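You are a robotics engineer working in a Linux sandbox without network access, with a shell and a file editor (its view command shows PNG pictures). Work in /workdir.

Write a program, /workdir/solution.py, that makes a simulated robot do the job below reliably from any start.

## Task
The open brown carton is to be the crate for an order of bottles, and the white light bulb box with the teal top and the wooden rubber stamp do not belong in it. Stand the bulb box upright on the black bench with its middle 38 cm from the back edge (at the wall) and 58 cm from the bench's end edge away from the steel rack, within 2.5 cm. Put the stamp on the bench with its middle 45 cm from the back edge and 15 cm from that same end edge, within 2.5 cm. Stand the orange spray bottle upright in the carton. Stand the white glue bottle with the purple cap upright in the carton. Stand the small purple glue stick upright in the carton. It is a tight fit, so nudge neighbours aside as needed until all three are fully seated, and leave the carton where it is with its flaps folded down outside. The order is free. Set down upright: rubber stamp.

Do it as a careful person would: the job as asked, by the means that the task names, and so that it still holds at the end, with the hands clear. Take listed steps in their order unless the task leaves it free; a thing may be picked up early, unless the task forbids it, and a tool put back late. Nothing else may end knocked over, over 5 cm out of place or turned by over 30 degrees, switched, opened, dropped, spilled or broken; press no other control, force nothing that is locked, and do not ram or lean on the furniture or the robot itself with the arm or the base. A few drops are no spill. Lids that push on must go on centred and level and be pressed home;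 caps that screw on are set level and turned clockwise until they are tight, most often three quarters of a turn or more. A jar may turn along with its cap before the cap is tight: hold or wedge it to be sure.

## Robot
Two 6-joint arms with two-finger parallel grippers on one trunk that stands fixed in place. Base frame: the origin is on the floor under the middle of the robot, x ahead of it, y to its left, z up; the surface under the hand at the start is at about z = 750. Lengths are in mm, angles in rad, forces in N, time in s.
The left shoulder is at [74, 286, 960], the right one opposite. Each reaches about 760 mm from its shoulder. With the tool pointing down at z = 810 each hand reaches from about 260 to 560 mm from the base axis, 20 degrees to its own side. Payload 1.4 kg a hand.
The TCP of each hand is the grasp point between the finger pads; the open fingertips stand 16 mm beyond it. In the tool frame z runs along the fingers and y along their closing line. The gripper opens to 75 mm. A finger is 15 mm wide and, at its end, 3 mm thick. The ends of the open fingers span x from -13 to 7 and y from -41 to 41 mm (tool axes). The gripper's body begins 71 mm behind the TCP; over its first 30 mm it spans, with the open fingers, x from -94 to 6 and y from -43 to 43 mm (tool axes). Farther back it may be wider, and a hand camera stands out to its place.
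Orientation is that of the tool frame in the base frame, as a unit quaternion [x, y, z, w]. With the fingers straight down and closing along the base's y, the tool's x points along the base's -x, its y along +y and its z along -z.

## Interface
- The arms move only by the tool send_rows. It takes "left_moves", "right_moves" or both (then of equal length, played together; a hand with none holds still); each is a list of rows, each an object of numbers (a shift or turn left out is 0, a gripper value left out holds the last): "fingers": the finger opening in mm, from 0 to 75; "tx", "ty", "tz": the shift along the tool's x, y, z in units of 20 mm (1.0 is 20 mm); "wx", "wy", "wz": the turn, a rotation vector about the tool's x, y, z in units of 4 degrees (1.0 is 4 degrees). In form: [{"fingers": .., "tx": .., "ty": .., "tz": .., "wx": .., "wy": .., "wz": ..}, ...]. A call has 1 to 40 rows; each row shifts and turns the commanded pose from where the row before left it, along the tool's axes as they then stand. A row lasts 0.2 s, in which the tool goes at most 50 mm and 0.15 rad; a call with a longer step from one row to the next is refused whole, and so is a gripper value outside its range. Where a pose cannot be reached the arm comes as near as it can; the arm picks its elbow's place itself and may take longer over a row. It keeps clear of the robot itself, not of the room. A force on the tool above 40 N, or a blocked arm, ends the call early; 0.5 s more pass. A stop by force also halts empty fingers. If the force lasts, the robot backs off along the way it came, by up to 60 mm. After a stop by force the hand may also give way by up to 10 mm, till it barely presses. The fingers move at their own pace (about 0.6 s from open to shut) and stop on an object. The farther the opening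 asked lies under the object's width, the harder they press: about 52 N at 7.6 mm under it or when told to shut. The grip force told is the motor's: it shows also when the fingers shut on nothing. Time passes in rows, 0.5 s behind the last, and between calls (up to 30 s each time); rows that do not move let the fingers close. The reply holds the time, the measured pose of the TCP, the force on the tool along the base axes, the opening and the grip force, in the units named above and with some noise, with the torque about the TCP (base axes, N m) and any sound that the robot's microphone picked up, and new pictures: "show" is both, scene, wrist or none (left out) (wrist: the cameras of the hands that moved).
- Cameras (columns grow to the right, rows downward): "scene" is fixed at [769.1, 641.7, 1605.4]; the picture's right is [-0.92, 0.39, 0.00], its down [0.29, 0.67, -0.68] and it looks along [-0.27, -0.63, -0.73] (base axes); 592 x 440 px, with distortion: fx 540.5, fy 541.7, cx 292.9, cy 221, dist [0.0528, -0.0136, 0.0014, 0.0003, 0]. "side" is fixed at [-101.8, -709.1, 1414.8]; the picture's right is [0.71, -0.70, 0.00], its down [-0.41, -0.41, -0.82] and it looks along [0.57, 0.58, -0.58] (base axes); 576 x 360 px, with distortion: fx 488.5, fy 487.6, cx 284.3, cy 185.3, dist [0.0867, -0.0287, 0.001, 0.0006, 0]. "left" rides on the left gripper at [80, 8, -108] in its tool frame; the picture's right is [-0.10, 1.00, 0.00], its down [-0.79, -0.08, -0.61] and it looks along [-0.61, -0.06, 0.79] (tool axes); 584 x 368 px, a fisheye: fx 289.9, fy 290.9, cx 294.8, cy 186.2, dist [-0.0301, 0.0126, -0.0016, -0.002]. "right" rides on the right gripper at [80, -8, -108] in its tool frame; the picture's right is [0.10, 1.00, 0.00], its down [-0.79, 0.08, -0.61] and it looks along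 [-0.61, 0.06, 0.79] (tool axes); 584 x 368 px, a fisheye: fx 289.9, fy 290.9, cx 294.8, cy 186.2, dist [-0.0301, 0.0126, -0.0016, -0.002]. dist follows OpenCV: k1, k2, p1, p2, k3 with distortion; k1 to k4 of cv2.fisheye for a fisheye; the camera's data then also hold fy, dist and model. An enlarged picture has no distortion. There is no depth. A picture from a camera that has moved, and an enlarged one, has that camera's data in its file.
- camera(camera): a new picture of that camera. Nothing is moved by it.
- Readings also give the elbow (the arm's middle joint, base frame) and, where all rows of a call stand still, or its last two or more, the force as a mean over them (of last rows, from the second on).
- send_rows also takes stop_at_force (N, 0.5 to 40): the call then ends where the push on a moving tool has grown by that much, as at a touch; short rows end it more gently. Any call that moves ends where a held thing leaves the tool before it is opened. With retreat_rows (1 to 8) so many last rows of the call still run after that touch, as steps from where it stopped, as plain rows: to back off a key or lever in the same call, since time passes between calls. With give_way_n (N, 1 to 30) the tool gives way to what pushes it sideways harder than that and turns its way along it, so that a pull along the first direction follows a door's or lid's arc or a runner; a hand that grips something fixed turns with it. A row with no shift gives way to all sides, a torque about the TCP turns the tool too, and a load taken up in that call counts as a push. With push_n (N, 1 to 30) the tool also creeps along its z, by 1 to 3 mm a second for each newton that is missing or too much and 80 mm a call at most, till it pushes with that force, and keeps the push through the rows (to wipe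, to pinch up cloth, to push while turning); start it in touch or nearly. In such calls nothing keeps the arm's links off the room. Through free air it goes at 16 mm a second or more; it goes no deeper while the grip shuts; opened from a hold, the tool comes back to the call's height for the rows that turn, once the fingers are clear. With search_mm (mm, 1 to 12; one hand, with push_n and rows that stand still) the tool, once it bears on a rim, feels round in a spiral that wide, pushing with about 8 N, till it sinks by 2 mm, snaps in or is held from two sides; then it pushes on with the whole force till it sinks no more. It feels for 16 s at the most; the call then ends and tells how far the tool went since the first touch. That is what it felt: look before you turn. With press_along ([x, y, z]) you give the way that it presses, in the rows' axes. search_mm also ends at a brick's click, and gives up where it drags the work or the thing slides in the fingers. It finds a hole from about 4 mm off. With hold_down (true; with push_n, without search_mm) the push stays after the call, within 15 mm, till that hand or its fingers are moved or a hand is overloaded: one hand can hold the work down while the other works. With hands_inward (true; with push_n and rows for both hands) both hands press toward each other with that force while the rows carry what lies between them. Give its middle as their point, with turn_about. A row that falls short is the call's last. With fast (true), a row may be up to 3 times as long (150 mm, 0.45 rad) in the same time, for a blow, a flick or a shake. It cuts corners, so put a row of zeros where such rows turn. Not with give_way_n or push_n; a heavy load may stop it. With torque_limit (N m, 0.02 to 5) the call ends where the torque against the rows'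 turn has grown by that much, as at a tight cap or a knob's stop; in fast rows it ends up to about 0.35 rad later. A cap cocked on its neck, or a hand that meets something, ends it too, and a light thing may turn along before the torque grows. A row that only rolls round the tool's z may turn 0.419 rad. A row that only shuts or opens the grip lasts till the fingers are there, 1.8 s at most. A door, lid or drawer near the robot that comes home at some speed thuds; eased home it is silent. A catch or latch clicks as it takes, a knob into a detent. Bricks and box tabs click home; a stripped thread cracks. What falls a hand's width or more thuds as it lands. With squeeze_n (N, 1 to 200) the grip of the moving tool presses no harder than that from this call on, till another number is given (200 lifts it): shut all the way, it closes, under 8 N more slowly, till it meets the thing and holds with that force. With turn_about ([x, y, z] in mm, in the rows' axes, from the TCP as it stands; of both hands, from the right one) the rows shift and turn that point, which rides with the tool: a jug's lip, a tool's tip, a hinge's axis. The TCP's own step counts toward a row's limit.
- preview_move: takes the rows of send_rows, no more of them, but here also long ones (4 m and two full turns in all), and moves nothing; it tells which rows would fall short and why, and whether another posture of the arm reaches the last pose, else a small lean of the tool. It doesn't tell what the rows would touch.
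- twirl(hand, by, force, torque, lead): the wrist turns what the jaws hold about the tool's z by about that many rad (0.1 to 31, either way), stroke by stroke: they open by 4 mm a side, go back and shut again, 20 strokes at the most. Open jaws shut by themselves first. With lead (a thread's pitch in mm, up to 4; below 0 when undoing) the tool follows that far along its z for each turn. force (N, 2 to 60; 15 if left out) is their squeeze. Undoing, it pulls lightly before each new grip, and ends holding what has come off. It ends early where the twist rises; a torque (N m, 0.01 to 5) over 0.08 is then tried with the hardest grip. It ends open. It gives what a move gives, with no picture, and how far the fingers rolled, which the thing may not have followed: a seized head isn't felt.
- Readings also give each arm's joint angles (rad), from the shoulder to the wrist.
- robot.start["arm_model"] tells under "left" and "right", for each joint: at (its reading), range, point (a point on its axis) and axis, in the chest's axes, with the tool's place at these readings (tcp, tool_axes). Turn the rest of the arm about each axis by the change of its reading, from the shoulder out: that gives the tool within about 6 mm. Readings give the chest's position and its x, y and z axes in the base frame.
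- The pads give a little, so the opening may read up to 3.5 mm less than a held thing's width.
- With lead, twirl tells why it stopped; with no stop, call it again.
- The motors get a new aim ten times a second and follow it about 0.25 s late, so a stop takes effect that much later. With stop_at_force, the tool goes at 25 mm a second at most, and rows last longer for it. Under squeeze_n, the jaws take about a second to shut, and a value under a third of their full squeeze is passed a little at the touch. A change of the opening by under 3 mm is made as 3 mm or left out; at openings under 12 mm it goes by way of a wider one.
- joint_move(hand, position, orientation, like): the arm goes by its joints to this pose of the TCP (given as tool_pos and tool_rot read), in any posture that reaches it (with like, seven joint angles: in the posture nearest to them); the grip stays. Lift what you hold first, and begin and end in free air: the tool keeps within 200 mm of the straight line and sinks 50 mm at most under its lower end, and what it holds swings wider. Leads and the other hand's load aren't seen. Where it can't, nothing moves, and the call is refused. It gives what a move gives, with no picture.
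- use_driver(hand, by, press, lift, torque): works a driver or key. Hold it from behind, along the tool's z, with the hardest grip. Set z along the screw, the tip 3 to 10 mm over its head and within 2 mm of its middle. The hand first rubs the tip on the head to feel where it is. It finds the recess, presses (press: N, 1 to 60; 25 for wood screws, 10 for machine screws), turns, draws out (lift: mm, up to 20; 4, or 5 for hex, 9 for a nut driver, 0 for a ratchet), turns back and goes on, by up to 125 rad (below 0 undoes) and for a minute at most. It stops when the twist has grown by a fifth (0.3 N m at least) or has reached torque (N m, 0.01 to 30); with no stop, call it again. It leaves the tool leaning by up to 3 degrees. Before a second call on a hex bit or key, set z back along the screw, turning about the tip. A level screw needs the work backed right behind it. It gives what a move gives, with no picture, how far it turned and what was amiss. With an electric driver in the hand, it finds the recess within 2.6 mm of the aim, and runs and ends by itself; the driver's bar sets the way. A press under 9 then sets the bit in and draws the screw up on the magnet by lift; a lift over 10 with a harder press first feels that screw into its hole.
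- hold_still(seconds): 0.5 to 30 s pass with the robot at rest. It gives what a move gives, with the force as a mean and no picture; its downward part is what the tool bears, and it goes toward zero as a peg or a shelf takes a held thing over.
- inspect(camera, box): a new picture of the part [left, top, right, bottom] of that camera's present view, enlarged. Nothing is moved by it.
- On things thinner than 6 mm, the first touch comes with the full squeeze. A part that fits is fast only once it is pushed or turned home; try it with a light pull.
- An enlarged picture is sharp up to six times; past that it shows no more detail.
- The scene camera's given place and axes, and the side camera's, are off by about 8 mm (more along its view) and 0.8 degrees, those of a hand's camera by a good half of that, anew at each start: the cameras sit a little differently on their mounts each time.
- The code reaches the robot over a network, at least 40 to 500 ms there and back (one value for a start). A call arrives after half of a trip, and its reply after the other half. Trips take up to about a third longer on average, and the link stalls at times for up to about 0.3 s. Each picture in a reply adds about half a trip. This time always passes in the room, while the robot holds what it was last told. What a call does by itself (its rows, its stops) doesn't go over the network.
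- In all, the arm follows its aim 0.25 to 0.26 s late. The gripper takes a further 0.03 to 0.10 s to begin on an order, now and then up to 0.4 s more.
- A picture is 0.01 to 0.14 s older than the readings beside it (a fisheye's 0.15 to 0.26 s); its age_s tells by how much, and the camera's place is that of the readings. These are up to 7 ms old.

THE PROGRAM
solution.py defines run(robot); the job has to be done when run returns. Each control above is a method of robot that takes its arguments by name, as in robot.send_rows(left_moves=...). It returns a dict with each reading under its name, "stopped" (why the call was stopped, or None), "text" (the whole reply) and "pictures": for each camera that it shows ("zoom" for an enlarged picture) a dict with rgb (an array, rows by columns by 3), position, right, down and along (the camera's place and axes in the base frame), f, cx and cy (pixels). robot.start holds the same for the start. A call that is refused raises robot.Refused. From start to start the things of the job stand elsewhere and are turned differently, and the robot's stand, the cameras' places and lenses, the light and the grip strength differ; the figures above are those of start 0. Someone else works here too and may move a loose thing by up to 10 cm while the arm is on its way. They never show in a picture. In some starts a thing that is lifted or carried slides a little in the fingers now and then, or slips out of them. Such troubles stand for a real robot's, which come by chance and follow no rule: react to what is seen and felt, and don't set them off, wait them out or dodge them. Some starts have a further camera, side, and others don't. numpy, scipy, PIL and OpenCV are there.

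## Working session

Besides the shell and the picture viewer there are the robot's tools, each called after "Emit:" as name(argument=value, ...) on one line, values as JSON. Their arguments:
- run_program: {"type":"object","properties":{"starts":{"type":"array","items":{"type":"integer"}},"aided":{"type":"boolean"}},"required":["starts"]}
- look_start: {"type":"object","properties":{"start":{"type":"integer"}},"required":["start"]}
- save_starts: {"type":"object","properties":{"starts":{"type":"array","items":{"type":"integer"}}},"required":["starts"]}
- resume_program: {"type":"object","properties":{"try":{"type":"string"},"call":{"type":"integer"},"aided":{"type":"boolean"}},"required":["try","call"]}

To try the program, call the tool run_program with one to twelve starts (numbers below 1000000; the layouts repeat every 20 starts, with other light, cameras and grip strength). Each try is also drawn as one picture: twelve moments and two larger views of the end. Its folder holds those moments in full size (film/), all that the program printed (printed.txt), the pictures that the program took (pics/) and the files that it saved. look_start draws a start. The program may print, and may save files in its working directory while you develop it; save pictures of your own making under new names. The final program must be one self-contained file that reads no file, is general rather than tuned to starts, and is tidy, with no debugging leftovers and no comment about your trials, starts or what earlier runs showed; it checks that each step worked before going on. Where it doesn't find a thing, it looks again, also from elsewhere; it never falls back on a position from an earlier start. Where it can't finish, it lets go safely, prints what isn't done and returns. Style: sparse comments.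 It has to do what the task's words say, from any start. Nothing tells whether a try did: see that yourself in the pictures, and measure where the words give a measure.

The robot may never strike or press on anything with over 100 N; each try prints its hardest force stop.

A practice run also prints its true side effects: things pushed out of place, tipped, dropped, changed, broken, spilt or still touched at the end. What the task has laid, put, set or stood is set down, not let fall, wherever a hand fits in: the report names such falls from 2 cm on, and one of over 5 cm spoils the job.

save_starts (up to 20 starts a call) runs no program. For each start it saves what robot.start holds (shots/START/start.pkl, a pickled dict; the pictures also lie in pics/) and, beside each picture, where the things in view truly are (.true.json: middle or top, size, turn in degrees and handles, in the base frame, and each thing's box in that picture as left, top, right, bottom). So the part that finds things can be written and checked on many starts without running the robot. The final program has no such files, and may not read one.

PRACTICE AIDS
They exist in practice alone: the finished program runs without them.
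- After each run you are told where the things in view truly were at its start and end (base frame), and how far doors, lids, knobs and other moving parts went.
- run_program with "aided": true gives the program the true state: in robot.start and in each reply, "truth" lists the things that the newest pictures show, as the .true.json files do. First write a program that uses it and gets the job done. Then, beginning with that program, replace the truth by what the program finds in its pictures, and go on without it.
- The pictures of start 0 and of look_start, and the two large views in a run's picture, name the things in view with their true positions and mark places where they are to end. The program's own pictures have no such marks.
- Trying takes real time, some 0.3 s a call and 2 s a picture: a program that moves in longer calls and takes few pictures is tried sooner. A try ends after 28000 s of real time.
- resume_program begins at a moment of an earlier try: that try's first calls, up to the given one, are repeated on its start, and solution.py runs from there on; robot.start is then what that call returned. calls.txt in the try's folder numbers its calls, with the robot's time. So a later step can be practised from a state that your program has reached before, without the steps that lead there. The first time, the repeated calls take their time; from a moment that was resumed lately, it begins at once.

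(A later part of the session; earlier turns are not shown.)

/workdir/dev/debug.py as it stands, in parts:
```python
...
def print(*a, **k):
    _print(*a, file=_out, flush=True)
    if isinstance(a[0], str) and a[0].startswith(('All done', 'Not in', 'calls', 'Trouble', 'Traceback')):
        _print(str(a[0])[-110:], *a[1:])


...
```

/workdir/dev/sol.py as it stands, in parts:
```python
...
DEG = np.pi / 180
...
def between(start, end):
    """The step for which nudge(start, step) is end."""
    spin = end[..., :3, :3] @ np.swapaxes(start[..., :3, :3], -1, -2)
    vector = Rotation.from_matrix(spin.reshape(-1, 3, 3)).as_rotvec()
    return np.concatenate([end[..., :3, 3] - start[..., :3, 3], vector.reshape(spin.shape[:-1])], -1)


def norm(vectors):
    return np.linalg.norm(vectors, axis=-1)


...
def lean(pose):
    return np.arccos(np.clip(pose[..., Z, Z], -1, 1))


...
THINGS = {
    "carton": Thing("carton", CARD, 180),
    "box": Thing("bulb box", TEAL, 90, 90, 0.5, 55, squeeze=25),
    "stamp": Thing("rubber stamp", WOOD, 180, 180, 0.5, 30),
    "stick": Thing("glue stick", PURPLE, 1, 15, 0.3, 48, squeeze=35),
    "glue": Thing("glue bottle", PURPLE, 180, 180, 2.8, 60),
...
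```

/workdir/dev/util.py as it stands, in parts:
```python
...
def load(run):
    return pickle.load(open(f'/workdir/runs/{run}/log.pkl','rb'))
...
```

```bash
cd /workdir && cat parts/1_geometry.py parts/2_shapes.py; cat dev/t_slide.py; cat dev/util.py; ls runs | tail -50
```

```text
"""Takes a bulb box and a stamp out of a carton and packs three bottles into it.

Outlines of simple solid models are fitted to the pictures. The same fit calibrates the
cameras and the arms, so that grips and paths can be planned against the models.
Lengths are in mm and angles in rad; poses are 4 x 4 matrices, or stacks of them.
"""
import itertools
from dataclasses import dataclass, replace
from functools import lru_cache

import cv2
import numpy as np
from scipy.sparse.csgraph import dijkstra
from scipy.spatial import ConvexHull
from scipy.spatial.transform import Rotation
from scipy.special import expit

DEG = np.pi / 180
X, Y, Z = range(3)
BENCH_Z = 750.0


class Trouble(Exception):
    """A step did not work; the job goes on from a new look at the bench."""


# ---------------------------------------------------------------- poses

def shift(x=0.0, y=0.0, z=0.0):
    offset = np.stack(np.broadcast_arrays(x, y, z), -1)
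    pose = np.tile(np.eye(4), offset.shape[:-1] + (1, 1))
    pose[..., :3, 3] = offset
    return pose


def turn(axis, angle):
    i, j = (axis + 1) % 3, (axis + 2) % 3
    pose = np.tile(np.eye(4), np.shape(angle) + (1, 1))
    pose[..., i, i] = pose[..., j, j] = np.cos(angle)
    pose[..., j, i] = np.sin(angle)
    pose[..., i, j] = -np.sin(angle)
    return pose


def inverse(pose):
    return np.linalg.inv(pose)


def apply(pose, points):
    return points @ np.swapaxes(pose[..., :3, :3], -1, -2) + pose[..., None, :3, 3]


def nudge(pose, step):
    """Shifts a pose and turns it about its own origin, both in the outer axes."""
    step = np.asarray(step, float)
    spin = Rotation.from_rotvec(step[..., 3:].reshape(-1, 3)).as_matrix()
    spun = spin.reshape(step.shape[:-1] + (3, 3)) @ pose[..., :3, :3]
    moved = np.tile(np.eye(4), spun.shape[:-2] + (1, 1))
    moved[..., :3, :3] = spun
    moved[..., :3, 3] = pose[..., :3, 3] + step[..., :3]
    return moved


def between(start, end):
    """The step for which nudge(start, step) is end."""
    spin = end[..., :3, :3] @ np.swapaxes(start[..., :3, :3], -1, -2)
    vector = Rotation.from_matrix(spin.reshape(-1, 3, 3)).as_rotvec()
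    return np.concatenate([end[..., :3, 3] - start[..., :3, 3], vector.reshape(spin.shape[:-1])], -1)


def norm(vectors):
    return np.linalg.norm(vectors, axis=-1)


def unit(vectors):
    return vectors / norm(vectors)[..., None]


def lean(pose):
    return np.arccos(np.clip(pose[..., Z, Z], -1, 1))


def heading(pose):
    return np.arctan2(pose[..., Y, X], pose[..., X, X])


def combinations(*values):
    return [grid.ravel() for grid in np.meshgrid(*values, indexing="ij")]


def pointing(azimuth, tilt):
    """The tool with its fingers tilted from straight down toward an azimuth."""
    return turn(Z, azimuth) @ turn(Y, np.pi - np.asarray(tilt))


# ---------------------------------------------------------------- arm kinematics

SIDES = {"left": 1, "right": -1}
JOINT_LOW = np.array([-1.5, -1.535, 0.4, -1.535, 0.035, -2.059])
JOINT_HIGH = np.array([1.9, 2.059, 2.9, 1.535, 3.106, 2.059])
STIFFNESS = np.array([80e3, 80e3, 80e3, 10e3, 10e3, 10e3])
UPPER_ARM, FOREARM, WRIST_DROP, LEAST_BEND = 264.0, (245.0, 60.0), 74.0, 0.2
WRIST_TO_TCP = np.array([44.0, 0.0, 166.3])


def arm_base(hand):
    return np.array([60.0, 300.0 * SIDES[hand], 960.0])


def link_poses(hand, joints):
    """Poses of the upper arm, the forearm, the wrist and the tool."""
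    side = SIDES[hand]
    swing, shoulder, elbow, pitch, yaw, roll = np.moveaxis(joints, -1, 0)
    upper = shift(*arm_base(hand)) @ turn(Z, -side * swing) @ shift(20) @ turn(Y, shoulder)
    fore = upper @ shift(z=UPPER_ARM) @ turn(Y, elbow - np.pi / 2)
    wrist = fore @ shift(FOREARM[0], 0, FOREARM[1]) @ turn(Y, pitch - np.pi / 2)
    tool = (wrist @ shift(z=-WRIST_DROP) @ turn(X, side * (yaw - np.pi / 2)) @ turn(Z, side * roll)
            @ turn(Y, np.pi) @ shift(*WRIST_TO_TCP))
    return upper, fore, wrist, tool


def joints_for(hand, tool):
    """Joint angles with the elbow up; they stop short of a pose just out of reach, and are NaN beyond."""
    side = SIDES[hand]
    centre = tool[..., :3, 3] - tool[..., :3, :3] @ WRIST_TO_TCP - arm_base(hand)
    azimuth = np.arctan2(centre[..., Y], centre[..., X])
    local = turn(Z, -azimuth) @ tool @ turn(Y, np.pi)
    pitch = np.arctan2(local[..., X, Z], local[..., Z, Z])
    yaw = np.arcsin(np.clip(-local[..., Y, Z], -1, 1))
    roll = np.arctan2(local[..., Y, X], local[..., Y, Y])
    out = norm(centre[..., :2]) - 20 + WRIST_DROP * np.sin(pitch)
    up = centre[..., Z] + WRIST_DROP * np.cos(pitch)
    fore = np.hypot(*FOREARM)
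    cosine = (out ** 2 + up ** 2 - UPPER_ARM ** 2 - fore ** 2) / (2 * UPPER_ARM * fore)
    bend = np.maximum(np.arccos(np.where(cosine < 1.045, np.clip(cosine, -1, 1), np.nan)), LEAST_BEND)
    shoulder = np.arctan2(out, up) - np.arctan2(fore * np.sin(bend), UPPER_ARM + fore * np.cos(bend))
    elbow = bend + np.arctan2(FOREARM[1], FOREARM[0])
    return np.stack([-side * azimuth, shoulder, elbow, pitch - shoulder - elbow + np.pi,
                     np.pi / 2 + side * yaw, side * roll], -1)


def joint_room(joints):
    return np.nan_to_num(np.minimum(joints - JOINT_LOW, JOINT_HIGH - joints).min(-1), nan=-1.0)


# ---------------------------------------------------------------- solid models

CARD, ORANGE, WHITE, PURPLE, TEAL, WOOD, PLAIN, NOTHING = range(8)
FAR = 40.0


class Part:
    """A convex solid of one colour."""

    def __init__(self, colour, corners):
        corners = np.array(corners, float)
        hull = ConvexHull(corners)
        self.colour = colour
        self.corners = corners[hull.vertices]
        self.triangles = corners[hull.simplices]
        self.planes = np.unique(hull.equations.round(4), axis=0)
        self.centre = (corners.min(0) + corners.max(0)) / 2
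        self.radius = norm(corners - self.centre).max()

    def distance(self, points):
        planes = self.planes.astype(points.dtype)
        return (points @ planes[:, :3].T + planes[:, 3]).max(-1)


class Solid:
    """A union of convex parts."""

    CELL = 2.0

    def __init__(self, *parts):
        self.parts = parts
        self.corners = np.vstack([part.corners for part in parts])
        self.low, self.high = self.corners.min(0), self.corners.max(0)
        self.centre = (self.low + self.high) / 2
        self.field = None

    @lru_cache(maxsize=None)
    def skin(self, spacing):
        """Points all over the surface."""
        found = []
        for triangle in np.vstack([part.triangles for part in self.parts]):
            count = int(2 * norm(triangle - np.roll(triangle, 1, 0)).max() / spacing) + 1
            a, b = combinations(*[np.linspace(0, 1, count + 1)] * 2)
            found.append(np.stack([a, b, 1 - a - b], 1)[a + b < 1.001] @ triangle)
        points = np.vstack(found)
        points = points[np.min([part.distance(points) for part in self.parts], 0) > -0.5]
        points = points[np.argsort(-norm(points - self.centre), kind="stable")]
        return points[np.unique((points // spacing).astype(int), axis=0, return_index=True)[1]]

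    def distance(self, points):
        """Signed distance from the surface, up to FAR."""
        if len(self.parts) == 1 and len(self.parts[0].planes) <= 6:
            return np.minimum(self.parts[0].distance(points), FAR)
        if self.field is None:
            axes = [np.arange(a - FAR, b + FAR + self.CELL, self.CELL, dtype=np.float32)
                    for a, b in zip(self.low, self.high)]
            layers = np.stack(np.meshgrid(*axes, indexing="ij"), -1)
            self.field = np.minimum([np.min([part.distance(layer) for part in self.parts], 0)
                                     for layer in layers], FAR)
        cells = np.rint((points - self.low + FAR) / self.CELL).astype(np.int32)
        inside = ((cells >= 0) & (cells < self.field.shape)).all(-1)
        distance = np.full(inside.shape, FAR)
        distance[inside] = self.field[tuple(cells[inside].T)]
        return distance


def block(xs, ys, zs):
    return list(itertools.product(xs, ys, zs))


def ring(z, half_x, half_y=None, power=2.0):
    angle = np.arange(24) * 15 * DEG
    cos, sin = np.cos(angle), np.sin(angle)
    scale = (abs(cos) ** power + abs(sin) ** power) ** (-1 / power)
    return np.stack([half_x * cos * scale, (half_y or half_x) * sin * scale, np.full(24, z)], 1)


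def loft(*rings):
    return np.vstack([ring(*sizes) for sizes in rings])


def slab(half_y, *outline):
    return [(x, y, z) for x, z in outline for y in (-half_y, half_y)]


def label(xs, ys, *rings):
    """A printed stretch of a bottle's wall, whose colour tells nothing."""
    return Part(PLAIN, np.clip(loft(*rings), [xs[0], ys[0], 0], [xs[1], ys[1], np.inf]))


def carton_parts():
    yield Part(CARD, block((-87.5, 87.5), (-52.5, 52.5), (0, 3)))
    for s in (-1, 1):
        yield Part(CARD, block((-87.5, 87.5), (49.5 * s, 52.7 * s), (0, 121.5)))
        yield Part(CARD, block((84.5 * s, 87.6 * s), (-52.5, 52.5), (0, 118.5)))
        yield Part(CARD, [(x, y * s, z) for x in (-86, 86)
                          for y, z in ((50.6, 120.8), (53.1, 121.3), (63.4, 71.5), (65.9, 72))])
        yield Part(CARD, [(x * s, y, z) for y in (-48.2, 48.2)
                          for x, z in ((85.4, 118), (87.9, 118.4), (98.4, 68), (100.9, 68.6))])


KNOB_Z, KNOB_RADIUS = 62.0, 15.8
SOLIDS = {
    "carton": Solid(*carton_parts()),
    "box": Solid(Part(TEAL, block((-30.2, 30.2), (-30.2, 30.2), (0, 20.5))),
                 Part(WHITE, block((-30.2, 30.2), (-30.2, 30.2), (20.5, 109.5))),
                 Part(TEAL, block((-27.5, 27.5), (-27.5, 27.5), (108, 109.8)))),
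    "stamp": Solid(Part(WOOD, loft((47, 11.5), *[(KNOB_Z + KNOB_RADIUS * np.sin(a), KNOB_RADIUS * np.cos(a))
                                                 for a in np.arange(-20, 81, 20) * DEG])),
                   Part(WOOD, loft((32, 6.5), (47, 11.5))),
                   Part(WOOD, loft((18, 10), (32, 6.5))),
                   Part(WOOD, loft((3, 30.3, 14.5, 12), (16.3, 30.3, 14.5, 12), (18, 28.6, 12.8, 12))),
                   Part(PLAIN, block((-28, 28), (-12.5, 12.5), (0, 3)))),
    "stick": Solid(Part(WHITE, loft((0, 12.3), (59, 12.3))),
                   Part(PURPLE, loft((59, 12.5), (94.3, 12.5), (96.5, 9.8)))),
    "glue": Solid(Part(WHITE, loft((0, 30.5, 19.3, 2.7), (5, 33.2, 21.2, 2.7), (95.5, 33.2, 21.2, 2.7),
                                   (106.5, 27.3, 18, 2.5), (133, 10))),
                  label((-31, 31), (-22, 22), (12, 33.4, 21.4, 2.7), (88, 33.4, 21.4, 2.7)),
                  Part(PURPLE, loft((132.8, 14.6), (147.6, 14.6))),
                  Part(PURPLE, loft((147.6, 8), (174.5, 3.4)))),
    "spray": Solid(Part(ORANGE, loft((0, 37, 23, 2.6), (4, 41.1, 26.2, 2.6), (79, 41.1, 26.2, 2.6),
                                     (95, 35.3, 22.2, 2.4), (138, 13.5))),
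                   label((-33, 33), (0, 27), (11, 41.3, 26.4, 2.6), (61, 41.3, 26.4, 2.6)),
                   Part(ORANGE, loft((135, 13.5), (164, 13.5))),
                   Part(ORANGE, loft((162.7, 16.4), (180, 16.4))),
                   Part(ORANGE, loft((180, 10.7), (198, 10.7))),
                   Part(WHITE, slab(11.6, (-44.4, 205), (-44.4, 221.5), (-41, 224), (17.5, 223),
                                    (30.4, 215.6), (33, 207.6), (14.4, 193.5), (-10, 193.5))),
                   Part(WHITE, slab(11.6, (14.4, 193.5), (33, 207.6), (39, 185), (33.2, 181.4))),
                   Part(ORANGE, block((-57.3, -44.4), (-7.5, 7.5), (206.4, 221.4))),
                   Part(ORANGE, slab(6.2, (-39.5, 202), (-30.7, 200), (-39.3, 177), (-46.6, 175))),
                   Part(ORANGE, slab(6.2, (-39.3, 177), (-46.6, 175), (-43.5, 155.7), (-38.6, 155.7)))),
}
CARTON_FILLED = Solid(Part(PLAIN, SOLIDS["carton"].corners))
CARTON_INSIDE = np.array([84.5, 49.5])
CARTON_FLOOR, CARTON_RIM = 3.2, 121.5


@dataclass
class Thing:
    label: str
    colour: int
    period: int  # degrees of turn after which it looks the same
    sides: int = 180  # degrees from one side that it can lie on to the next
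    weight: float = 0.0
    balance_z: float = 0.0
    squeeze: float = 200.0


THINGS = {
    "carton": Thing("carton", CARD, 180),
    "box": Thing("bulb box", TEAL, 90, 90, 0.5, 55, squeeze=25),
    "stamp": Thing("rubber stamp", WOOD, 180, 180, 0.5, 30),
    "stick": Thing("glue stick", PURPLE, 1, 15, 0.3, 48, squeeze=35),
    "glue": Thing("glue bottle", PURPLE, 180, 180, 2.8, 60),
    "spray": Thing("spray bottle", ORANGE, 360, 180, 5.4, 70),
}


def finger_parts(side):
    def part(*levels):
        return Part(PLAIN, [(x, side * y, z) for z, slanted, rib, straight, thick in levels
                            for x, y in ((slanted, 0), (slanted, 3.5), (rib, thick),
                                         (straight, thick), (straight, 0))])
    tip, pad, middle, root = (16, -7, -5, 5, 3.5), (-14, -29, -20, 8, 7.5), (-40, -50, -25, 10, 19), \
        (-56, -76, -60, 12, 23)
    return (part(tip, pad), part(pad, middle), part(middle, root),
            Part(PLAIN, block((-100, 12), (0, 23 * side), (-56, -70))))


FINGERS = {side: Solid(*finger_parts(side)) for side in (-1, 1)}
PALM = Solid(Part(PLAIN, block((-94, 6), (-43, 43), (-66, -101))),
             Part(PLAIN, block((-96, -70), (-16, 16), (-101, -122))),
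             Part(PLAIN, loft((-101, 31), (-200, 31)) - [44, 0, 0]))
HAND_CAMERA = Solid(Part(PLAIN, block((-15, 80), (-13, 13), (-113, -126))),
                    Part(PLAIN, slab(20, (71, -116), (87, -100), (104, -117), (87, -134))))
UPPER_ARM_BODY = Solid(Part(PLAIN, block((-42, 42), (-42, 42), (-45, 300))))
FOREARM_BODY = Solid(Part(PLAIN, slab(40, (-42, -35), (-42, 50), (0, 98), (280, 98), (280, 25), (35, -35))))
WRIST_BODY = Solid(Part(PLAIN, slab(36, (-35, 35), (35, 35), (100, -40), (100, -106), (30, -106), (-35, -35))))
TRUNK = (Solid(Part(PLAIN, block((-80, 160), (-450, 450), (800, 853)))),
         Solid(Part(PLAIN, block((-115, -5), (-55, 55), (850, 1900)))),
         *[Solid(Part(PLAIN, block((15, 105), (255 * side, 345 * side), (850, 1000)))) for side in (-1, 1)])

# The bench's frame: the origin is the corner between the back edge and the free end edge.
BENCH_DEPTH = 800.0
RACK = Solid(Part(PLAIN, block((-350, 0), (-1500, -790), (0, 1000))))
WALL = Solid(Part(PLAIN, block((0, 100), (-2000, 1000), (0, 1500))))
GOALS = {"box": shift(-380, -580), "stamp": shift(-450, -150)}
ELBOW_ROOM = Solid(Part(PLAIN, loft((0, 75), (100, 75))))
BOTTLES = ("stick", "glue", "spray")


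from util import *
import os
out={n:[] for n in THINGS}
for r in sorted(os.listdir('../runs')):
    if r<'009' or not os.path.exists(f'../runs/{r}/log.pkl'): continue
    try: L=load(r)
    except Exception: continue
    seqs=[]; prev=None
    for e in L:
        h=e.get('hold')
        if h and not (prev and prev['name']==h['name']): seqs.append([])
        if h: seqs[-1].append(e)
        prev=h
    for s in seqs:
        h=s[0]['hold']; g0=h['grip']; gs=[]
        for e in s:
            w=World(e['after']); gs.append(inverse(w.state[h['name']])@w.links(h['hand'],e['views'][0]['joints'][h['hand']])[-1])
        d=np.array([between(g0,g) for g in gs])
        out[h['name']].append((norm(d[:,:3]).max(),r,s[0]['n'],g0[:3,3].round(),round(180-lean(g0)/DEG),norm(d[:,:3]).round(),(norm(d[:,3:])/DEG).round(),d[norm(d[:,:3]).argmax(),:3].round()))
for n,rows in out.items():
    if not rows: continue
    m=np.array([r[0] for r in rows]); print(n,len(rows),'pcts',np.percentile(m,[50,75,90,95]).round(1))
    for r in sorted(rows,key=lambda r:-r[0])[:7]: print('   ',*r[1:])
import sys,pickle,json,time,glob
sys.path.insert(0,'/workdir/dev')
import sol
from sol import *
np.set_printoptions(precision=2,suppress=True,linewidth=170)
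NAMES={'order carton':'carton','light bulb box':'box','rubber stamp':'stamp','glue stick':'stick','glue bottle':'glue','small spray bottle':'spray'}
def true_poses(T):
    out={}
    for t in T:
        n=NAMES.get(t['name'])
        if not n: continue
        yaw=t['yaw']*DEG+(np.pi/2 if n=='carton' else 0)
        P=shift(t['centre'][0],t['centre'][1],t['foot_top_z'][0])@turn(Z,yaw)
        if n=='spray': P=P@shift(8.3)
        out[n]=P
    return out
def shot(k):
    d=pickle.load(open(f'/workdir/shots/{k}/start.pkl','rb')); T={}
    for f in glob.glob(f'/workdir/shots/{k}/pics/*.true.json'):
        for t in json.load(open(f))['things']: T[t['name']]=t
    return d,true_poses(T.values())
def mkview(cam,r,pic=None,gains=None):
    pic=pic or r['pictures'][cam]
    return View(cam,pic,grey_gains(pic['rgb']) if gains is None else gains,{h:read_joints(r,h) for h in SIDES},{h:r[h+'_grip_width'] for h in SIDES})
def err(n,P,T):
    d=between(T,P); per=THINGS[n].period
    return np.r_[d[:3],0 if per==1 else ((heading(P)-heading(T))/DEG+per/2)%per-per/2]
def draw(w,v,scale=1):
    im=cv2.resize(np.clip(v.image,0,255).astype(np.uint8),None,fx=scale,fy=scale,interpolation=cv2.INTER_CUBIC)
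    eye=v.pose if v.pose is not None else w.eye(v)
    B=w.scenery(v,eye)
    for i,n in enumerate(w.things):
        l=v.outline(B,i)
        if not len(l): continue
        noise=np.hypot(.5,.5*v.focal[0]/l.depth)
        o,e=v.edges(l,2*noise)
        for p,a,b,s in zip(l.pixels,o,e,noise):
            c=(0,255,0) if b>.5 and abs(a)<2.5*s else (255,0,0) if b<=.5 else (255,255,0)
            cv2.circle(im,tuple(int(round(x)) for x in ((p+.5)*scale-.5)*16),16,c,-1,cv2.LINE_AA,4)
    return im
def sheet(ims,path,cols=3):
    H=max(i.shape[0] for i in ims);W=max(i.shape[1] for i in ims)
    ims=[np.pad(i,((0,H-i.shape[0]),(0,W-i.shape[1]),(0,0))) for i in ims]
    ims+=[ims[0]*0]*(-len(ims)%cols)
    cv2.imwrite(path,np.vstack([np.hstack(ims[i:i+cols]) for i in range(0,len(ims),cols)])[...,::-1])
def unpack(d):
    v=View.__new__(View); v.__dict__.update(d); v.image=cv2.imdecode(d['image'],1).astype(np.float32); return v
def load(run):
    return pickle.load(open(f'/workdir/runs/{run}/log.pkl','rb'))
def truth_in(e,state):
    """true poses moved into the filter's frame (upright things only)"""
    T=true_poses([t for t in e['truth'].values()])
    off=(state['carton']-T['carton'])[:3,3]*[1,1,0]
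    return {n:shift(*off)@P for n,P in T.items() if e['truth'][n].get('tilt',0)<3}
012_start76
012_start79
013_start79
014_start79
015_start101
015_start104
015_start110
015_start117
015_start84
015_start86
015_start87
015_start89
015_start92
015_start93
015_start98
015_start99
016_start1004
016_start1026
016_start1049
016_start1078
016_start1099
016_start1107
016_start1133
016_start1142
016_start1172
016_start1180
016_start1215
016_start1228
017_start102714
017_start20461
017_start250976
017_start31783
017_start388137
017_start45005
017_start471229
017_start58210
017_start615466
017_start73331
017_start777018
017_start934573
018_start20461
018_start934573
020_start934573
021_start934573
022_start934573
023_start934573
024_start20461
025_start934573
026_start934573
027_start934573
```

```bash
cd /workdir && cat parts/4_world.py
```

```text
# ---------------------------------------------------------------- what is known of the bench

def spread_of(across, up, tilt, spin):
    return np.array([across, across, up, tilt * DEG, tilt * DEG, spin * DEG])


STANDING, LOOSE = spread_of(8, 0.3, 0.2, 12), spread_of(10, 6, 8, 12)
HELD, DRIFT = spread_of(2, 2, 1.5, 2), spread_of(0.4, 0, 0, 0.2)
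FOUND = 0.5  # the share of a thing's outline that shows it to be there
BLOOM = 1.0  # pixels by which a light background eats into the dark bench


def moved(value, step):
    return nudge(value, step) if value.ndim == 2 else value + step


def camera_pose(picture):
    pose = np.eye(4)
    pose[:3] = np.stack([picture[key] for key in ("right", "down", "along", "position")], 1)
    return pose


def read_joints(reply, hand):
    return np.delete(reply[f"{hand}_joint angles"], 2)


def hand_bodies(tool, opening):
    return [(PALM, tool), (HAND_CAMERA, tool)] + [
        (finger, tool @ shift(y=side * opening / 2)) for side, finger in FINGERS.items()]


def middle_of(name, pose):
    return apply(pose, SOLIDS[name].centre[None])[0]


def bottom_of(name, pose):
    return apply(pose, SOLIDS[name].corners)[:, Z].min()


def nearest_turn(pose, other):
    """The pose, or the same turned half round if that is nearer to the other."""
    return pose if pose[:3, X] @ other[:3, X] > 0 else pose @ turn(Z, np.pi)


def lying(name, degrees=360):
    """The thing on one side after another, centred over the origin."""
    poses = turn(X, 90 * DEG) @ turn(Z, np.arange(0, degrees, THINGS[name].sides) * DEG)
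    return [shift(*-middle_of(name, pose)[:2], -bottom_of(name, pose)) @ pose for pose in poses]


def leaning(name):
    """The thing on an edge of its foot, at one slant after another."""
    tilt, spin = combinations(np.array([17, 33, 52]) * DEG, np.arange(0, THINGS[name].period, 90) * DEG)
    return [shift(z=-bottom_of(name, pose)) @ pose for pose in turn(X, tilt) @ turn(Z, spin)]


class World:
    """A Kalman filter over the cameras, the arms' errors and the things' poses."""

    def __init__(self, state=(), covariance=np.zeros((0, 0)), bench=None):
        self.state, self.covariance, self.bench = dict(state), covariance.copy(), bench

    def copy(self):
        return World(self.state, self.covariance, self.bench)

    def adopt(self, other):
        self.state, self.covariance = other.state, other.covariance

    def mount_cameras(self, start):
        for camera, picture in start["pictures"].items():
            if camera in SIDES:
                tool = link_poses(camera, read_joints(start, camera))[-1]
                self.add(camera, inverse(tool) @ camera_pose(picture), spread_of(3.5, 4, 0.45, 0.45))
                self.add((camera, "base"), np.eye(4), spread_of(8, 8, 0.1, 0.1))
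                self.add((camera, "joints"), np.zeros(6), np.array([1, 1.2, 1.2, 3, 3, 3]) * DEG)
            else:
                self.add(camera, camera_pose(picture), spread_of(8, 8, 0.7, 0.7))
        return self

    def variants(self, hand):
        """Copies that each start from another guess at how far the wrist is off its readings."""
        errors = np.array([0, -3.5, 3.5, -7, 7]) * DEG
        return [World({**self.state, (hand, "joints"): np.array([0, 0, 0, pitch, yaw, 0])}, self.covariance)
                for pitch, yaw in itertools.product(errors, errors)]

    def slot(self, key):
        return 6 * list(self.state).index(key) + np.arange(6)

    def add(self, key, value, spread):
        self.drop(key)
        self.state[key] = value
        self.covariance = np.pad(self.covariance, (0, 6))
        self.loosen(key, spread)

    def drop(self, key):
        if key in self.state:
            self.covariance = np.delete(np.delete(self.covariance, self.slot(key), 0), self.slot(key), 1)
            del self.state[key]

    def loosen(self, key, spread):
        self.covariance[self.slot(key), self.slot(key)] += spread ** 2

    @property
    def things(self):
        return {name: self.state[name] for name in THINGS if name in self.state}

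    def links(self, hand, joints):
        """True poses of the links and the tool at these readings."""
        base = self.state[hand, "base"]
        return [base @ pose for pose in link_poses(hand, joints + self.state[hand, "joints"])]

    def joints(self, hand, tool):
        """The readings at which the tool truly has this pose."""
        return joints_for(hand, inverse(self.state[hand, "base"]) @ tool) - self.state[hand, "joints"]

    def arm_bodies(self, hand, joints, opening):
        *links, tool = self.links(hand, joints)
        return list(zip((UPPER_ARM_BODY, FOREARM_BODY, WRIST_BODY), links)) + hand_bodies(tool, opening)

    def eye(self, view):
        pose = self.state[view.camera]
        if view.camera in SIDES:
            pose = self.links(view.camera, view.joints[view.camera])[-1] @ pose
        return nudge(pose, self.state.get(view, np.zeros(6)))

    def eye_slopes(self, view):
        slopes, pose = np.zeros((6, len(self.covariance))), self.eye(view)
        for key in (view, view.camera, (view.camera, "base"), (view.camera, "joints")):
            if key in self.state:
                varied = World({**self.state, key: moved(self.state[key], 1e-4 * np.eye(6))})
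                slopes[:, self.slot(key)] = between(pose, varied.eye(view)).T / 1e-4
        return slopes

    def scenery(self, view, eye):
        """The things, then the robot's parts, with their poses in the camera's frame."""
        bodies = [(SOLIDS[name], pose) for name, pose in self.things.items()]
        for hand in SIDES:
            bodies += [(solid, pose) for solid, pose in
                       self.arm_bodies(hand, view.joints[hand], view.openings[hand])
                       if hand != view.camera or solid is PALM or solid in FINGERS.values()]
        bodies += [(solid, np.eye(4)) for solid in TRUNK]
        return [(solid, inverse(eye) @ pose) for solid, pose in bodies]

    def outlines(self, view, names):
        """Each thing's outline, and the slopes of its points along their normals over the state."""
        eye, eye_slopes = self.eye(view), self.eye_slopes(view)
        bodies = self.scenery(view, eye)
        for name in names:
            line = view.outline(bodies, list(self.things).index(name))
            if len(line) < 8:
                continue
            pose = self.state[name]
            points = apply(pose, line.points)
            probes = view.project(apply(inverse(eye), points + 0.01 * np.eye(3)[:, None]))
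            slope = ((probes - line.pixels) * line.normals).sum(-1).T / 0.01
            slopes = -np.hstack([slope, np.cross(points - eye[:3, 3], slope)]) @ eye_slopes
            slopes[:, self.slot(name)] += np.hstack([slope, np.cross(points - pose[:3, 3], slope)])
            yield name, line, slopes

    def fit(self, views, names):
        """Fits the outlines of these things. Gives the share of each outline that was found."""
        for view in views:
            self.add(view, np.zeros(6), view.unsteadiness)
        prior, knowledge = dict(self.state), np.linalg.inv(self.covariance)
        change, information, shares = np.zeros(len(knowledge)), knowledge, {}
        for attempt in range(7):
            rows, settled = [], attempt > 0
            for view in views:
                for name, line, slopes in self.outlines(view, names):
                    noise = np.hypot(0.5, 0.5 * view.focal[0] / line.depth)
                    doubt = np.sqrt(((slopes @ self.covariance) * slopes).sum(1)) * 0.5 ** attempt
                    settled &= np.median(doubt / noise) < 2
                    offset, evidence = view.edges(line, np.hypot(doubt, 2 * noise))
                    rows.append((slopes, offset + slopes @ change, noise, doubt, evidence,
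                                 np.full(len(line), min(1.0, 40 / len(line))), np.full(len(line), name)))
            if not rows:
                break
            slopes, offset, noise, doubt, evidence, worth, owner = map(np.concatenate, zip(*rows))
            for narrowing in (1.5, 1.0, 0.7, 0.5, 0.35, 0.25):
                width = np.hypot(narrowing * doubt, 1.5 * noise)
                weight = worth * evidence / noise ** 2 / (1 + ((offset - slopes @ change) / width) ** 2) ** 2
                information = knowledge + (slopes.T * weight) @ slopes
                change = np.linalg.solve(information, slopes.T @ (weight * offset))
            self.state = {key: moved(value, step) for (key, value), step in zip(prior.items(), change.reshape(-1, 6))}
            found = evidence * (abs(offset - slopes @ change) < 2.5 * noise)
            shares = {name: (found @ (worth * (owner == name)) + 3) / (worth[owner == name].sum() + 6)
                      for name in names if worth[owner == name].sum() >= 15}
            if settled:
                break
        self.covariance = np.linalg.inv(information)
        for view in views:
            view.pose = self.eye(view)
            self.drop(view)
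        return shares

    def agreement(self, name, views):
        index = list(self.things).index(name)
        scores = [view.match(self.scenery(view, self.eye(view)), index, 1)[0] for view in views]
        return np.nanmean(scores) if np.isfinite(scores).any() else 0.0

    def in_carton(self, points):
        if "carton" not in self.state:
            return False
        local = apply(inverse(self.state["carton"]), points[..., None, :])[..., 0, :2]
        return (abs(local) < CARTON_INSIDE).all(-1)

    def packed(self, name):
        return name in self.state and self.in_carton(middle_of(name, self.state[name]))

    def floor_at(self, point):
        return BENCH_Z + CARTON_FLOOR * self.in_carton(point)

    def height(self, name):
        pose = self.state[name]
        return bottom_of(name, pose) - self.floor_at(middle_of(name, pose))

    def stands(self, name):
        return lean(self.state[name]) < 6 * DEG and abs(self.height(name)) < 8

    def lies(self, name):
        return abs(lean(self.state[name]) - 90 * DEG) < 10 * DEG and abs(self.height(name)) < 8

    def may_be_at(self, name, point):
        """The carton stands on the bench where both arms get at it, the other things where one does."""
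        if self.bench is not None:
            x, y, _ = apply(inverse(self.bench), point[None])[0]
            if not (-BENCH_DEPTH - 20 < x < 0 and y < 20):
                return False
        reach = [norm(point[:2] - arm_base(hand)[:2]) for hand in SIDES]
        return point[X] > 100 and (max(reach) if name == "carton" else min(reach)) < 850

    def guesses(self, name, view, rests):
        """Scored poses at which a thing would explain a patch of its colour."""
        solid, thing, eye = SOLIDS[name], THINGS[name], self.eye(view)
        keys = [part.corners for part in solid.parts if part.colour == thing.colour]
        keys = keys if name == "box" else [np.vstack(keys)]
        bodies = self.scenery(view, eye)
        carton = bodies[:int(name != "carton")]
        middles, areas = view.patches(thing.colour)
        taken = cast_rays(bodies, view.rays(middles))[1] == thing.colour if len(areas) else []
        patches = [(middle, area) for middle, area, known in zip(middles, areas, taken) if area > 12 and not known]

        def reached(pixel, height):
            ray = eye[:3, :3] @ view.rays(pixel[None])[0]
            return eye[:3, 3] + ray * (height - eye[Z, 3]) / min(ray[Z], -1e-3)

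        for (middle, area), rest, key in itertools.product(patches, rests, keys):
            mark, girth = (key.min(0) + key.max(0))[None] / 2, np.sort(np.ptp(key, axis=0))
            height = BENCH_Z + apply(rest, mark)[0, Z]
            point = reached(middle, height)
            scale = view.focal[0] / norm(point - eye[:3, 3])
            if name == "stamp" and self.in_carton(point):
                continue
            if 0.1 < lean(rest) < 1.4 and norm((point - self.state["carton"][:3, 3])[:2]) > 170:
                continue
            if not (self.may_be_at(name, point) and 0.06 < area / (girth[1] * girth[2] * scale ** 2) < 6):
                continue
            for yaw in np.arange(0, thing.period if lean(rest) < 0.1 else 360, 22.5) * DEG:
                turned = turn(Z, yaw) @ rest
                placed = shift(*(point - apply(turned, mark)[0])) @ turned
                score, slide = view.match(carton + [(solid, inverse(eye) @ placed)], len(carton),
                                          0.3 * girth[2] * scale + 2)
                if score > 0.2:
                    spot = reached(middle + slide, height)
                    yield score, shift(*(spot - point) + [0, 0, self.floor_at(spot) - BENCH_Z]) @ placed

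    def knob_guesses(self, views):
        """Scored poses in the carton at which a light ball stands out against the dark."""
        places = combinations(np.arange(-69, 70, 3), np.arange(-33, 34, 3))
        poses = self.state["carton"] @ shift(*places, CARTON_FLOOR)
        circle, total, count = ring(0, 1)[:, :2], 0, 12
        for view in views:
            eye = self.eye(view)
            centres = apply(inverse(eye), poses[:, :3, 3] + [0, 0, KNOB_Z])
            radii = (KNOB_RADIUS * view.focal[0] / norm(centres))[:, None, None]
            rings = np.stack([view.project(centres)[:, None] + k * radii * circle for k in (0.7, 1.25)])
            depth = cast_rays(self.scenery(view, eye), view.rays(rings.reshape(-1, 2)))[0]
            seen = (view.shows(rings) & (depth.reshape(rings.shape[:3]) > norm(centres)[:, None])).all(0)
            inner, outer = map(view.sample, rings)
            rise = np.clip(np.log((inner.mean(-1) + 6) / (outer.mean(-1) + 6)) / 0.4, -0.5, 1)
            total, count = total + (seen * rise * likeness(inner, WOOD)).sum(1), count + seen.sum(1)
        return [(score, pose @ turn(Z, yaw * DEG)) for score, pose in zip(total / count, poses)
                for yaw in range(0, 180, 45) if score > 0.25]

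    def attempt(self, name, pose, spread, views):
        """Fits one thing from a guess. Gives the share of its outline that was found, and the outcome."""
        trial = self.copy()
        trial.add(name, pose, spread)
        return trial.fit(views, [name]).get(name, 0), trial

    def confirm(self, name, pose, spread, views, known, bonus=1.0):
        """Like attempt, with a score that is zero if the thing isn't there."""
        share, trial = self.attempt(name, pose, spread, views)
        score = share * trial.agreement(name, views) * (1 if trial.stands(name) or trial.lies(name) else 0.65)
        middle = middle_of(name, trial.state[name])[None]
        apart = all(SOLIDS[other].distance(apply(inverse(trial.state[other]), middle)) > 5
                    for other in known - {name})
        least = 0.4 if name == "stamp" and not trial.packed(name) else 0.17
        DEBUG and print("   guess", name, pose[:3, 3].round(), round(heading(pose) / DEG), round(lean(pose) / DEG), "share", round(share, 2), "score", round(score, 2))
        return bonus * score * (apart and share > 0.55 and score > least), trial

    def find(self, name, views, known):
        """Looks for a thing where it was, and all over these pictures; it may have fallen since."""
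        blank, outcomes, tried, rests = self.copy(), [], [], [np.eye(4)]
        blank.drop(name)
        if name in self.state:
            outcomes = [blank.confirm(name, self.state[name], spread, views, known, 1.1)
                        for spread in (STANDING, LOOSE)]
        if self.bench is not None and name != "carton":
            rests += lying(name, THINGS[name].period) + leaning(name)
        guesses = [guess for view in views for guess in blank.guesses(name, view, rests)]
        if name == "stamp":
            guesses += blank.knob_guesses(views)
        for _, pose in sorted(guesses, key=lambda guess: -guess[0]):
            steps = [between(pose, other) for other in tried]
            if len(tried) < 8 and not any(norm(step[:3]) < 20 and norm(step[3:]) < 0.6 for step in steps):
                tried.append(pose)
                outcomes.append(blank.confirm(name, pose, STANDING if lean(pose) < 0.1 else LOOSE, views, known))
        score, best = max(outcomes, key=lambda outcome: outcome[0], default=(0, None))
        if score:
            self.adopt(best)
        return score > 0

    def observe(self, views, names):
        """Takes in new pictures, leaving out the things that they contradict. Gives the shares found."""
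        for name in names:
            self.loosen(name, DRIFT)
        trial = self.copy()
        shares = trial.fit(views, names)
        lost = [name for name, share in shares.items() if share < FOUND]
        if lost:
            trial = self.copy()
            trial.fit(views, [name for name in names if name not in lost])
        self.adopt(trial)
        return shares

    def follow(self, name, slips, views):
        """Fits a held thing where it is expected, or else where it may have slipped to."""
        expected = self.state[name]
        share, trial = self.attempt(name, expected, HELD, views)
        DEBUG and print("   held", round(share, 2))
        dim = self.packed(name) and middle_of(name, expected)[Z] < BENCH_Z + CARTON_RIM
        if 0 < share < 0.75 and not dim:
            others = [self.attempt(name, expected, LOOSE, views)]
            if others[0][0] < 0.75:
                ratings = [World({**self.state, name: slip}).agreement(name, views) for slip in slips]
                others += [self.attempt(name, slip, LOOSE, views) for slip in slips[np.argsort(ratings)[-3:]]]
            best = max(others, key=lambda other: other[0])
            DEBUG and print("   held or", [round(other[0], 2) for other in others])
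            if best[0] > max(share + 0.1, 0.65):
                share, trial = best
        self.add(name, trial.state[name] if share > FOUND else expected, HELD)

    def rest(self, name):
        """A thing that was let go of nearly upright comes to stand exactly so."""
        pose, spread = self.state[name], LOOSE / 3
        if lean(pose) < 10 * DEG:
            x, y, _ = middle_of(name, pose)
            upright = shift(0, 0, self.floor_at(pose[:3, 3])) @ turn(Z, heading(pose))
            pose, spread = shift(*([x, y] - middle_of(name, upright)[:2])) @ upright, spread_of(2.5, 0.3, 0.2, 3)
        self.add(name, pose, spread)

    def bench_sight(self, view, x, y):
        """The colours at these places on the bench top, and whether they are in plain view."""
        eye = self.eye(view)
        points = apply(inverse(eye), np.stack([x, y, np.full(x.shape, BENCH_Z)], -1))
        pixels = view.project(points)
        hit = cast_rays(self.scenery(view, eye), unit(points.reshape(-1, 3)))[1].reshape(x.shape)
        return view.sample(pixels), (view.shows(pixels) & (hit == NOTHING)).astype(np.uint8)

    def edge_map(self, views, axis, across, along):
        """How clearly the colour changes at each of these places, going along a base axis."""
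        total = count = 0
        grid = np.meshgrid(across, along)
        for view in views:
            eye = self.eye(view)[:3, 3] - [0, 0, BENCH_Z]
            pixel = ((grid[0] - eye[axis]) ** 2 + eye[Z] ** 2) / (eye[Z] * view.focal[0])
            places = grid[0] - BLOOM * pixel, grid[1]
            colours, seen = self.bench_sight(view, places[axis], places[1 - axis])
            weight = cv2.erode(seen, np.ones((3, 13), np.uint8)) * (grid[0] > eye[axis])
            change = norm(cv2.filter2D(colours, -1, np.array([[-1, -1, 0, 1, 1]]) / 2))
            total = total + weight * change / (cv2.dilate(change, np.ones((1, 21), np.uint8)) + 25)
            count = count + weight
        return total / (count + 0.5)

    def find_bench(self, views):
        """The frame at the corner between the back edge and the end edge away from the rack."""
        x, y = self.state["carton"][:2, 3]
        yaws = np.arange(-12, 12.1, 0.25) * DEG

        def lines(axis, across, along, middle):
            clarity = self.edge_map(views, axis, across, along)
            slopes = np.tan(yaws) * (1 if axis == Y else -1)
            columns = np.arange(len(across)) + np.rint(np.outer(slopes, along - middle) / 3).astype(int)[..., None]
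            sums = clarity[np.arange(len(along))[:, None], np.clip(columns, 0, len(across) - 1)].sum(1)
            return sums.max(1), across[sums.argmax(1)]

        back_score, back = lines(X, np.arange(x + 200, x + 800, 3), np.arange(y - 400, y + 400, 10), y)
        end_score, end = lines(Y, np.arange(y + 120, y + 750, 3), np.arange(x - 250, x + 400, 10), x)
        best = np.argmax(back_score + end_score)
        DEBUG and print("   bench", back[best] - x, end[best] - y, round(yaws[best] / DEG, 2), "scores", back_score[best].round(1), end_score[best].round(1))
        if min(back_score[best], end_score[best]) < 5:
            return None
        return (shift(x, y, BENCH_Z) @ turn(Z, yaws[best])
                @ shift(*np.array([back[best] - x, end[best] - y]) * np.cos(yaws[best])))

    def find_clutter(self, view, bench):
        """Low blocks over whatever else lies on the bench."""
        x, y = np.meshgrid(np.arange(25 - BENCH_DEPTH, -100, 5), np.arange(-1050, -25, 5))
        x, y = np.moveaxis(apply(bench, np.stack([x, y, 0 * x], -1))[..., :2], -1, 0)
        colours, seen = self.bench_sight(view, x, y)
        red, yellow, light = tints(cv2.blur(colours, (3, 3)))
        odd = cv2.erode(seen, np.ones((5, 5), np.uint8)) * (np.hypot(red, yellow) > 0.4) * (light > 25)
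        count, labels, stats, _ = cv2.connectedComponentsWithStats(cv2.dilate(odd, np.ones((3, 3), np.uint8)))
        for label in range(1, count):
            if stats[label, cv2.CC_STAT_AREA] > 60:
                spot = np.stack([x[labels == label], y[labels == label]], 1).astype(np.float32)
                corners = cv2.boxPoints(cv2.minAreaRect(spot))
                yield Solid(Part(PLAIN, [(*corner, BENCH_Z + z) for corner in corners for z in (0, 45)]))
```

```bash
cd /workdir/dev && export OMP_NUM_THREADS=1 OPENBLAS_NUM_THREADS=1 && cat > t_slide.py <<'EOF'
from util import *
import os
out={n:[] for n in THINGS}
for r in sorted(os.listdir('../runs')):
    if r<'009' or not os.path.exists(f'../runs/{r}/log.pkl'): continue
    try: L=load(r)
    except Exception: continue
    seqs=[]; prev=None
    for e in L:
        h=e.get('hold')
        if h and not (prev and prev['name']==h['name']): seqs.append([])
        if h: seqs[-1].append(e)
        prev=h
    for s in seqs:
        h=s[0]['hold']; g0=h['grip']; gs=[e['hold']['grip'] for e in s]
        if len(gs)<2: continue
        d=np.array([between(g0,g) for g in gs])
        out[h['name']].append((norm(d[:,:3]).max(),r,s[0]['n'],g0[:3,3].round(),round(180-lean(g0)/DEG),norm(d[:,:3]).round(),(norm(d[:,3:])/DEG).round(),d[norm(d[:,:3]).argmax(),:3].round()))
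for n,rows in out.items():
    if not rows: continue
    m=np.array([r[0] for r in rows]); print(n,len(rows),'pcts',np.percentile(m,[50,75,90,95]).round(1))
    for r in sorted(rows,key=lambda r:-r[0])[:9]: print('   ',*r[1:])
EOF
time python t_slide.py
```

```text
box 67 pcts [3.1 4.3 5.6 7.8]
    010_start43 6 [ 6. -0. 97.] 25 [ 0.  1.  5. 10.] [0. 1. 1. 2.] [ 3. -0.  9.]
    011_start59 6 [ 5.  0. 95.] 25 [0. 4. 9. 9.] [0. 2. 2. 3.] [ 2. -0.  9.]
    010_start42 6 [  6.  -0. 100.] 25 [0. 2. 9. 9.] [0. 1. 1. 0.] [-2. -0.  9.]
    015_start89 6 [ 5. -0. 96.] 25 [0. 1. 8. 8.] [0. 1. 4. 4.] [5. 1. 7.]
    009_start33 283 [-0.  0. 82.] 51 [0. 1. 0. 1. 2. 1. 1. 2. 2. 2. 2. 2. 3. 2. 1. 1. 2. 1. 3. 3. 2. 2. 1. 1. 1. 6. 3. 5. 5.] [ 0.  1.  1.  1.  1.  2.  5.  5.  4.  4.  4.  5.  7.  7.  7.  7.  7.  7. 10. 10. 10. 10. 10. 10. 11. 13. 13. 13. 13.] [-2.  1.  6.]
    009_start29 46 [ 0. -3. 87.] 50 [0. 1. 6. 5.] [0. 1. 1. 1.] [0. 0. 6.]
    009_start29 6 [  1.  -1. 102.] 15 [0. 6. 5. 5.] [0. 1. 1. 1.] [3. 3. 4.]
    010_start46 6 [ -0.  -1. 100.] 20 [0. 6. 4. 4.] [0. 1. 1. 1.] [1. 1. 5.]
    009_start33 141 [-2.  0. 83.] 41 [0. 2. 1. 2. 1. 2. 1. 0. 1. 2. 2. 2. 2. 2. 2. 2. 2. 3. 2. 2. 2. 2. 2. 1. 3. 1. 2. 3. 3. 2. 3. 2. 2. 2. 1. 1. 1. 2. 2. 2. 2. 1. 2. 1. 2. 2. 2. 2. 1. 2. 1. 3. 3. 3. 3. 3.
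 2. 2. 4. 5. 2.] [ 0.  0.  0.  1.  2.  3.  4.  4.  4.  4.  6.  7.  8.  8.  8.  8.  9. 10. 12. 12. 12. 12. 12. 12. 12. 14. 15. 14. 14. 14. 14. 17. 17. 17. 17. 17. 17. 19. 19. 19. 19. 19.
 19. 19. 20. 20. 20. 20. 20. 20. 21. 21. 21. 21. 21. 22. 24. 24. 24. 24. 24.] [-3.  0.  4.]
stamp 38 pcts [2.3 3.  4.1 6.2]
    015_start93 15 [-0.  0. 66.] 26 [ 0.  9. 13. 14.] [ 0. 53. 50. 50.] [ 7. 10.  7.]
    011_start49 23 [-2.  9. 65.] 29 [0. 8. 9. 8. 8. 8.] [ 0. 55. 55. 55. 56. 56.] [ 6. -6. -3.]
    010_start33 15 [-2. -0. 62.] 25 [0. 3. 5. 6.] [ 0. 38. 38. 38.] [ 1. -6. -0.]
    011_start57 15 [ 0.  3. 61.] 20 [0. 4. 3. 1.] [ 0. 35. 40. 42.] [-2. -4.  0.]
    011_start54 15 [-2. -2. 64.] 21 [0. 4. 3. 3.] [0. 4. 6. 6.] [-1.  0.  4.]
    011_start44 15 [-3.  0. 63.] 26 [0. 4. 4. 3.] [ 0. 43. 43. 44.] [ 3. -2. -2.]
    010_start45 15 [-1.  3. 60.] 19 [0. 3. 2. 2.] [ 0. 57. 61. 55.] [ 3. -2.  1.]
    011_start55 15 [ 0.  0. 61.] 20 [0. 2. 3. 3.] [0. 2. 3. 3.] [-1. -0. -3.]
    011_start56 15 [ 1.  1. 59.] 25 [0. 1. 2. 3.] [0. 1. 1. 1.] [ 0. -3. -2.]
stick 57 pcts [2.2 3.4 4.8 6.1]
    011_start57 24 [ 3.  0. 80.] 41 [0. 8. 9. 9. 9. 9.] [0. 3. 3. 3. 4. 4.] [ 3. -1.  9.]
    010_start43 24 [-1.  1. 84.] 0 [0. 1. 1. 1. 1. 1. 3. 4. 4. 2. 1. 1. 2. 5. 6. 5. 2. 2. 2. 1. 4. 4. 6. 5. 8. 9.] [ 0.  0.  1.  0.  0.  0. 11. 12.  6.  5.  3.  3.  3. 15. 16. 12. 12. 12. 12. 12. 12. 12.  5.  6.  6.  7.] [-0. -0.  9.]
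    015_start92 20 [-0.  0. 83.] 8 [0. 7. 6. 6. 6. 6.] [0. 1. 1. 1. 2. 2.] [ 0. -0.  7.]
    009_start27 38 [-0.  1. 86.] 48 [0. 3. 3. 2. 5. 2. 1. 2. 2. 2. 5. 6. 1.] [ 0.  3.  5.  6.  7.  9.  9.  8.  9. 10. 22. 22. 22.] [-5. -0. -4.]
    015_start101 50 [ 1. -2. 88.] 56 [0. 2. 4. 4. 5. 5.] [0. 1. 1. 1. 1. 1.] [-2.  4. -3.]
    015_start101 39 [-2.  8. 85.] 80 [0. 2. 4. 5. 5. 5.] [0. 1. 1. 2. 2. 2.] [-3.  4.  1.]
    015_start93 39 [-0. 12. 84.] 70 [0. 2. 4. 5.] [0. 1. 1. 1.] [-0.  3.  3.]
    010_start43 55 [-0. -1. 75.] 0 [0. 0. 1. 1. 1. 0. 4. 4. 4. 4. 3. 1. 1. 1.] [0. 1. 1. 1. 1. 1. 6. 7. 7. 1. 0. 0. 0. 1.] [ 3.  3. -1.]
    015_start84 39 [ 2. -1. 73.] 40 [0. 4. 3. 3. 3. 4.] [0. 0. 0. 0. 0. 1.] [ 1. -0.  4.]
glue 38 pcts [2.4 4.1 5.8 9.6]
    015_start84 50 [ -1.   1. 145.] 32 [ 0. 39.] [0. 2.] [ 1. -2. 39.]
    011_start50 35 [  0.   1. 144.] 32 [ 0.  1.  1.  3.  8. 15.] [0. 1. 1. 4. 5. 6.] [-1. -0. 15.]
    010_start48 44 [  1.  -1. 142.] 31 [0. 2. 8. 9. 8. 8.] [0. 1. 2. 3. 3. 3.] [ 2. -1.  8.]
    015_start84 58 [  1.   4. 141.] 80 [0. 2. 6. 5. 4. 8.] [0. 3. 8. 9. 9. 8.] [-2.  1.  8.]
    010_start46 60 [ -0.   1. 143.] 40 [0. 1. 4. 5. 5. 4.] [0. 1. 3. 4. 4. 4.] [-0.  0.  5.]
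    024_start20461 35 [ -1.   1. 144.] 32 [0. 2. 3. 5. 5. 4.] [0. 0. 2. 2. 1. 1.] [-1. -1.  4.]
    010_start42 53 [  2.   1. 141.] 32 [0. 3. 4. 5. 4. 4.] [0. 3. 4. 4. 5. 4.] [ 1. -2.  4.]
    027_start934573 6 [ -1.  -2. 142.] 56 [0. 4. 4. 4. 3. 3.] [0. 1. 0. 1. 0. 0.] [-2.  2.  4.]
    011_start51 35 [  0.   0. 144.] 24 [0. 1. 3. 4. 4. 4.] [0. 0. 1. 2. 1. 2.] [-2.  2.  3.]
spray 38 pcts [4.1 6.  8.1 8.6]
    015_start93 78 [ -0.  -0. 209.] 45 [ 0.  7. 10. 11.  9.  9.] [0. 2. 1. 1. 1. 1.] [-6. -8.  3.]
    025_start934573 16 [ -0.  -0. 206.] 50 [ 0.  2.  3.  9. 10.  9.] [0. 1. 1. 1. 2. 2.] [-1.  0. 10.]
    010_start27 64 [  1.  -0. 209.] 45 [0. 1. 7. 8. 8. 8.] [0. 0. 1. 1. 1. 1.] [ 0. -2.  8.]
    018_start934573 55 [ -0.   0. 209.] 50 [0. 2. 5. 5. 5. 8.] [0. 0. 1. 1. 1. 0.] [2. 4. 7.]
    024_start20461 51 [  0.   0. 207.] 45 [0. 1. 2. 3. 8. 8.] [0. 0. 0. 0. 0. 0.] [-4.  2.  7.]
    011_start50 46 [ -1.  -0. 208.] 45 [0. 1. 2. 3. 7. 7.] [0. 1. 1. 1. 1. 1.] [-3. -3.  6.]
    010_start45 46 [  0.   0. 206.] 40 [0. 4. 3. 3. 4. 7.] [0. 1. 0. 1. 1. 1.] [-2.  3.  6.]
    010_start46 76 [ -0.   0. 209.] 75 [0. 4. 6. 5. 5.] [0. 1. 2. 2. 2.] [1. 4. 4.]
    010_start46 86 [  0.   0. 205.] 65 [0. 4. 6. 5. 6. 5.] [0. 1. 1. 1. 1. 1.] [-2.  3.  5.]
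real	0m2.074s
user	0m0.817s
sys	0m1.002s
```

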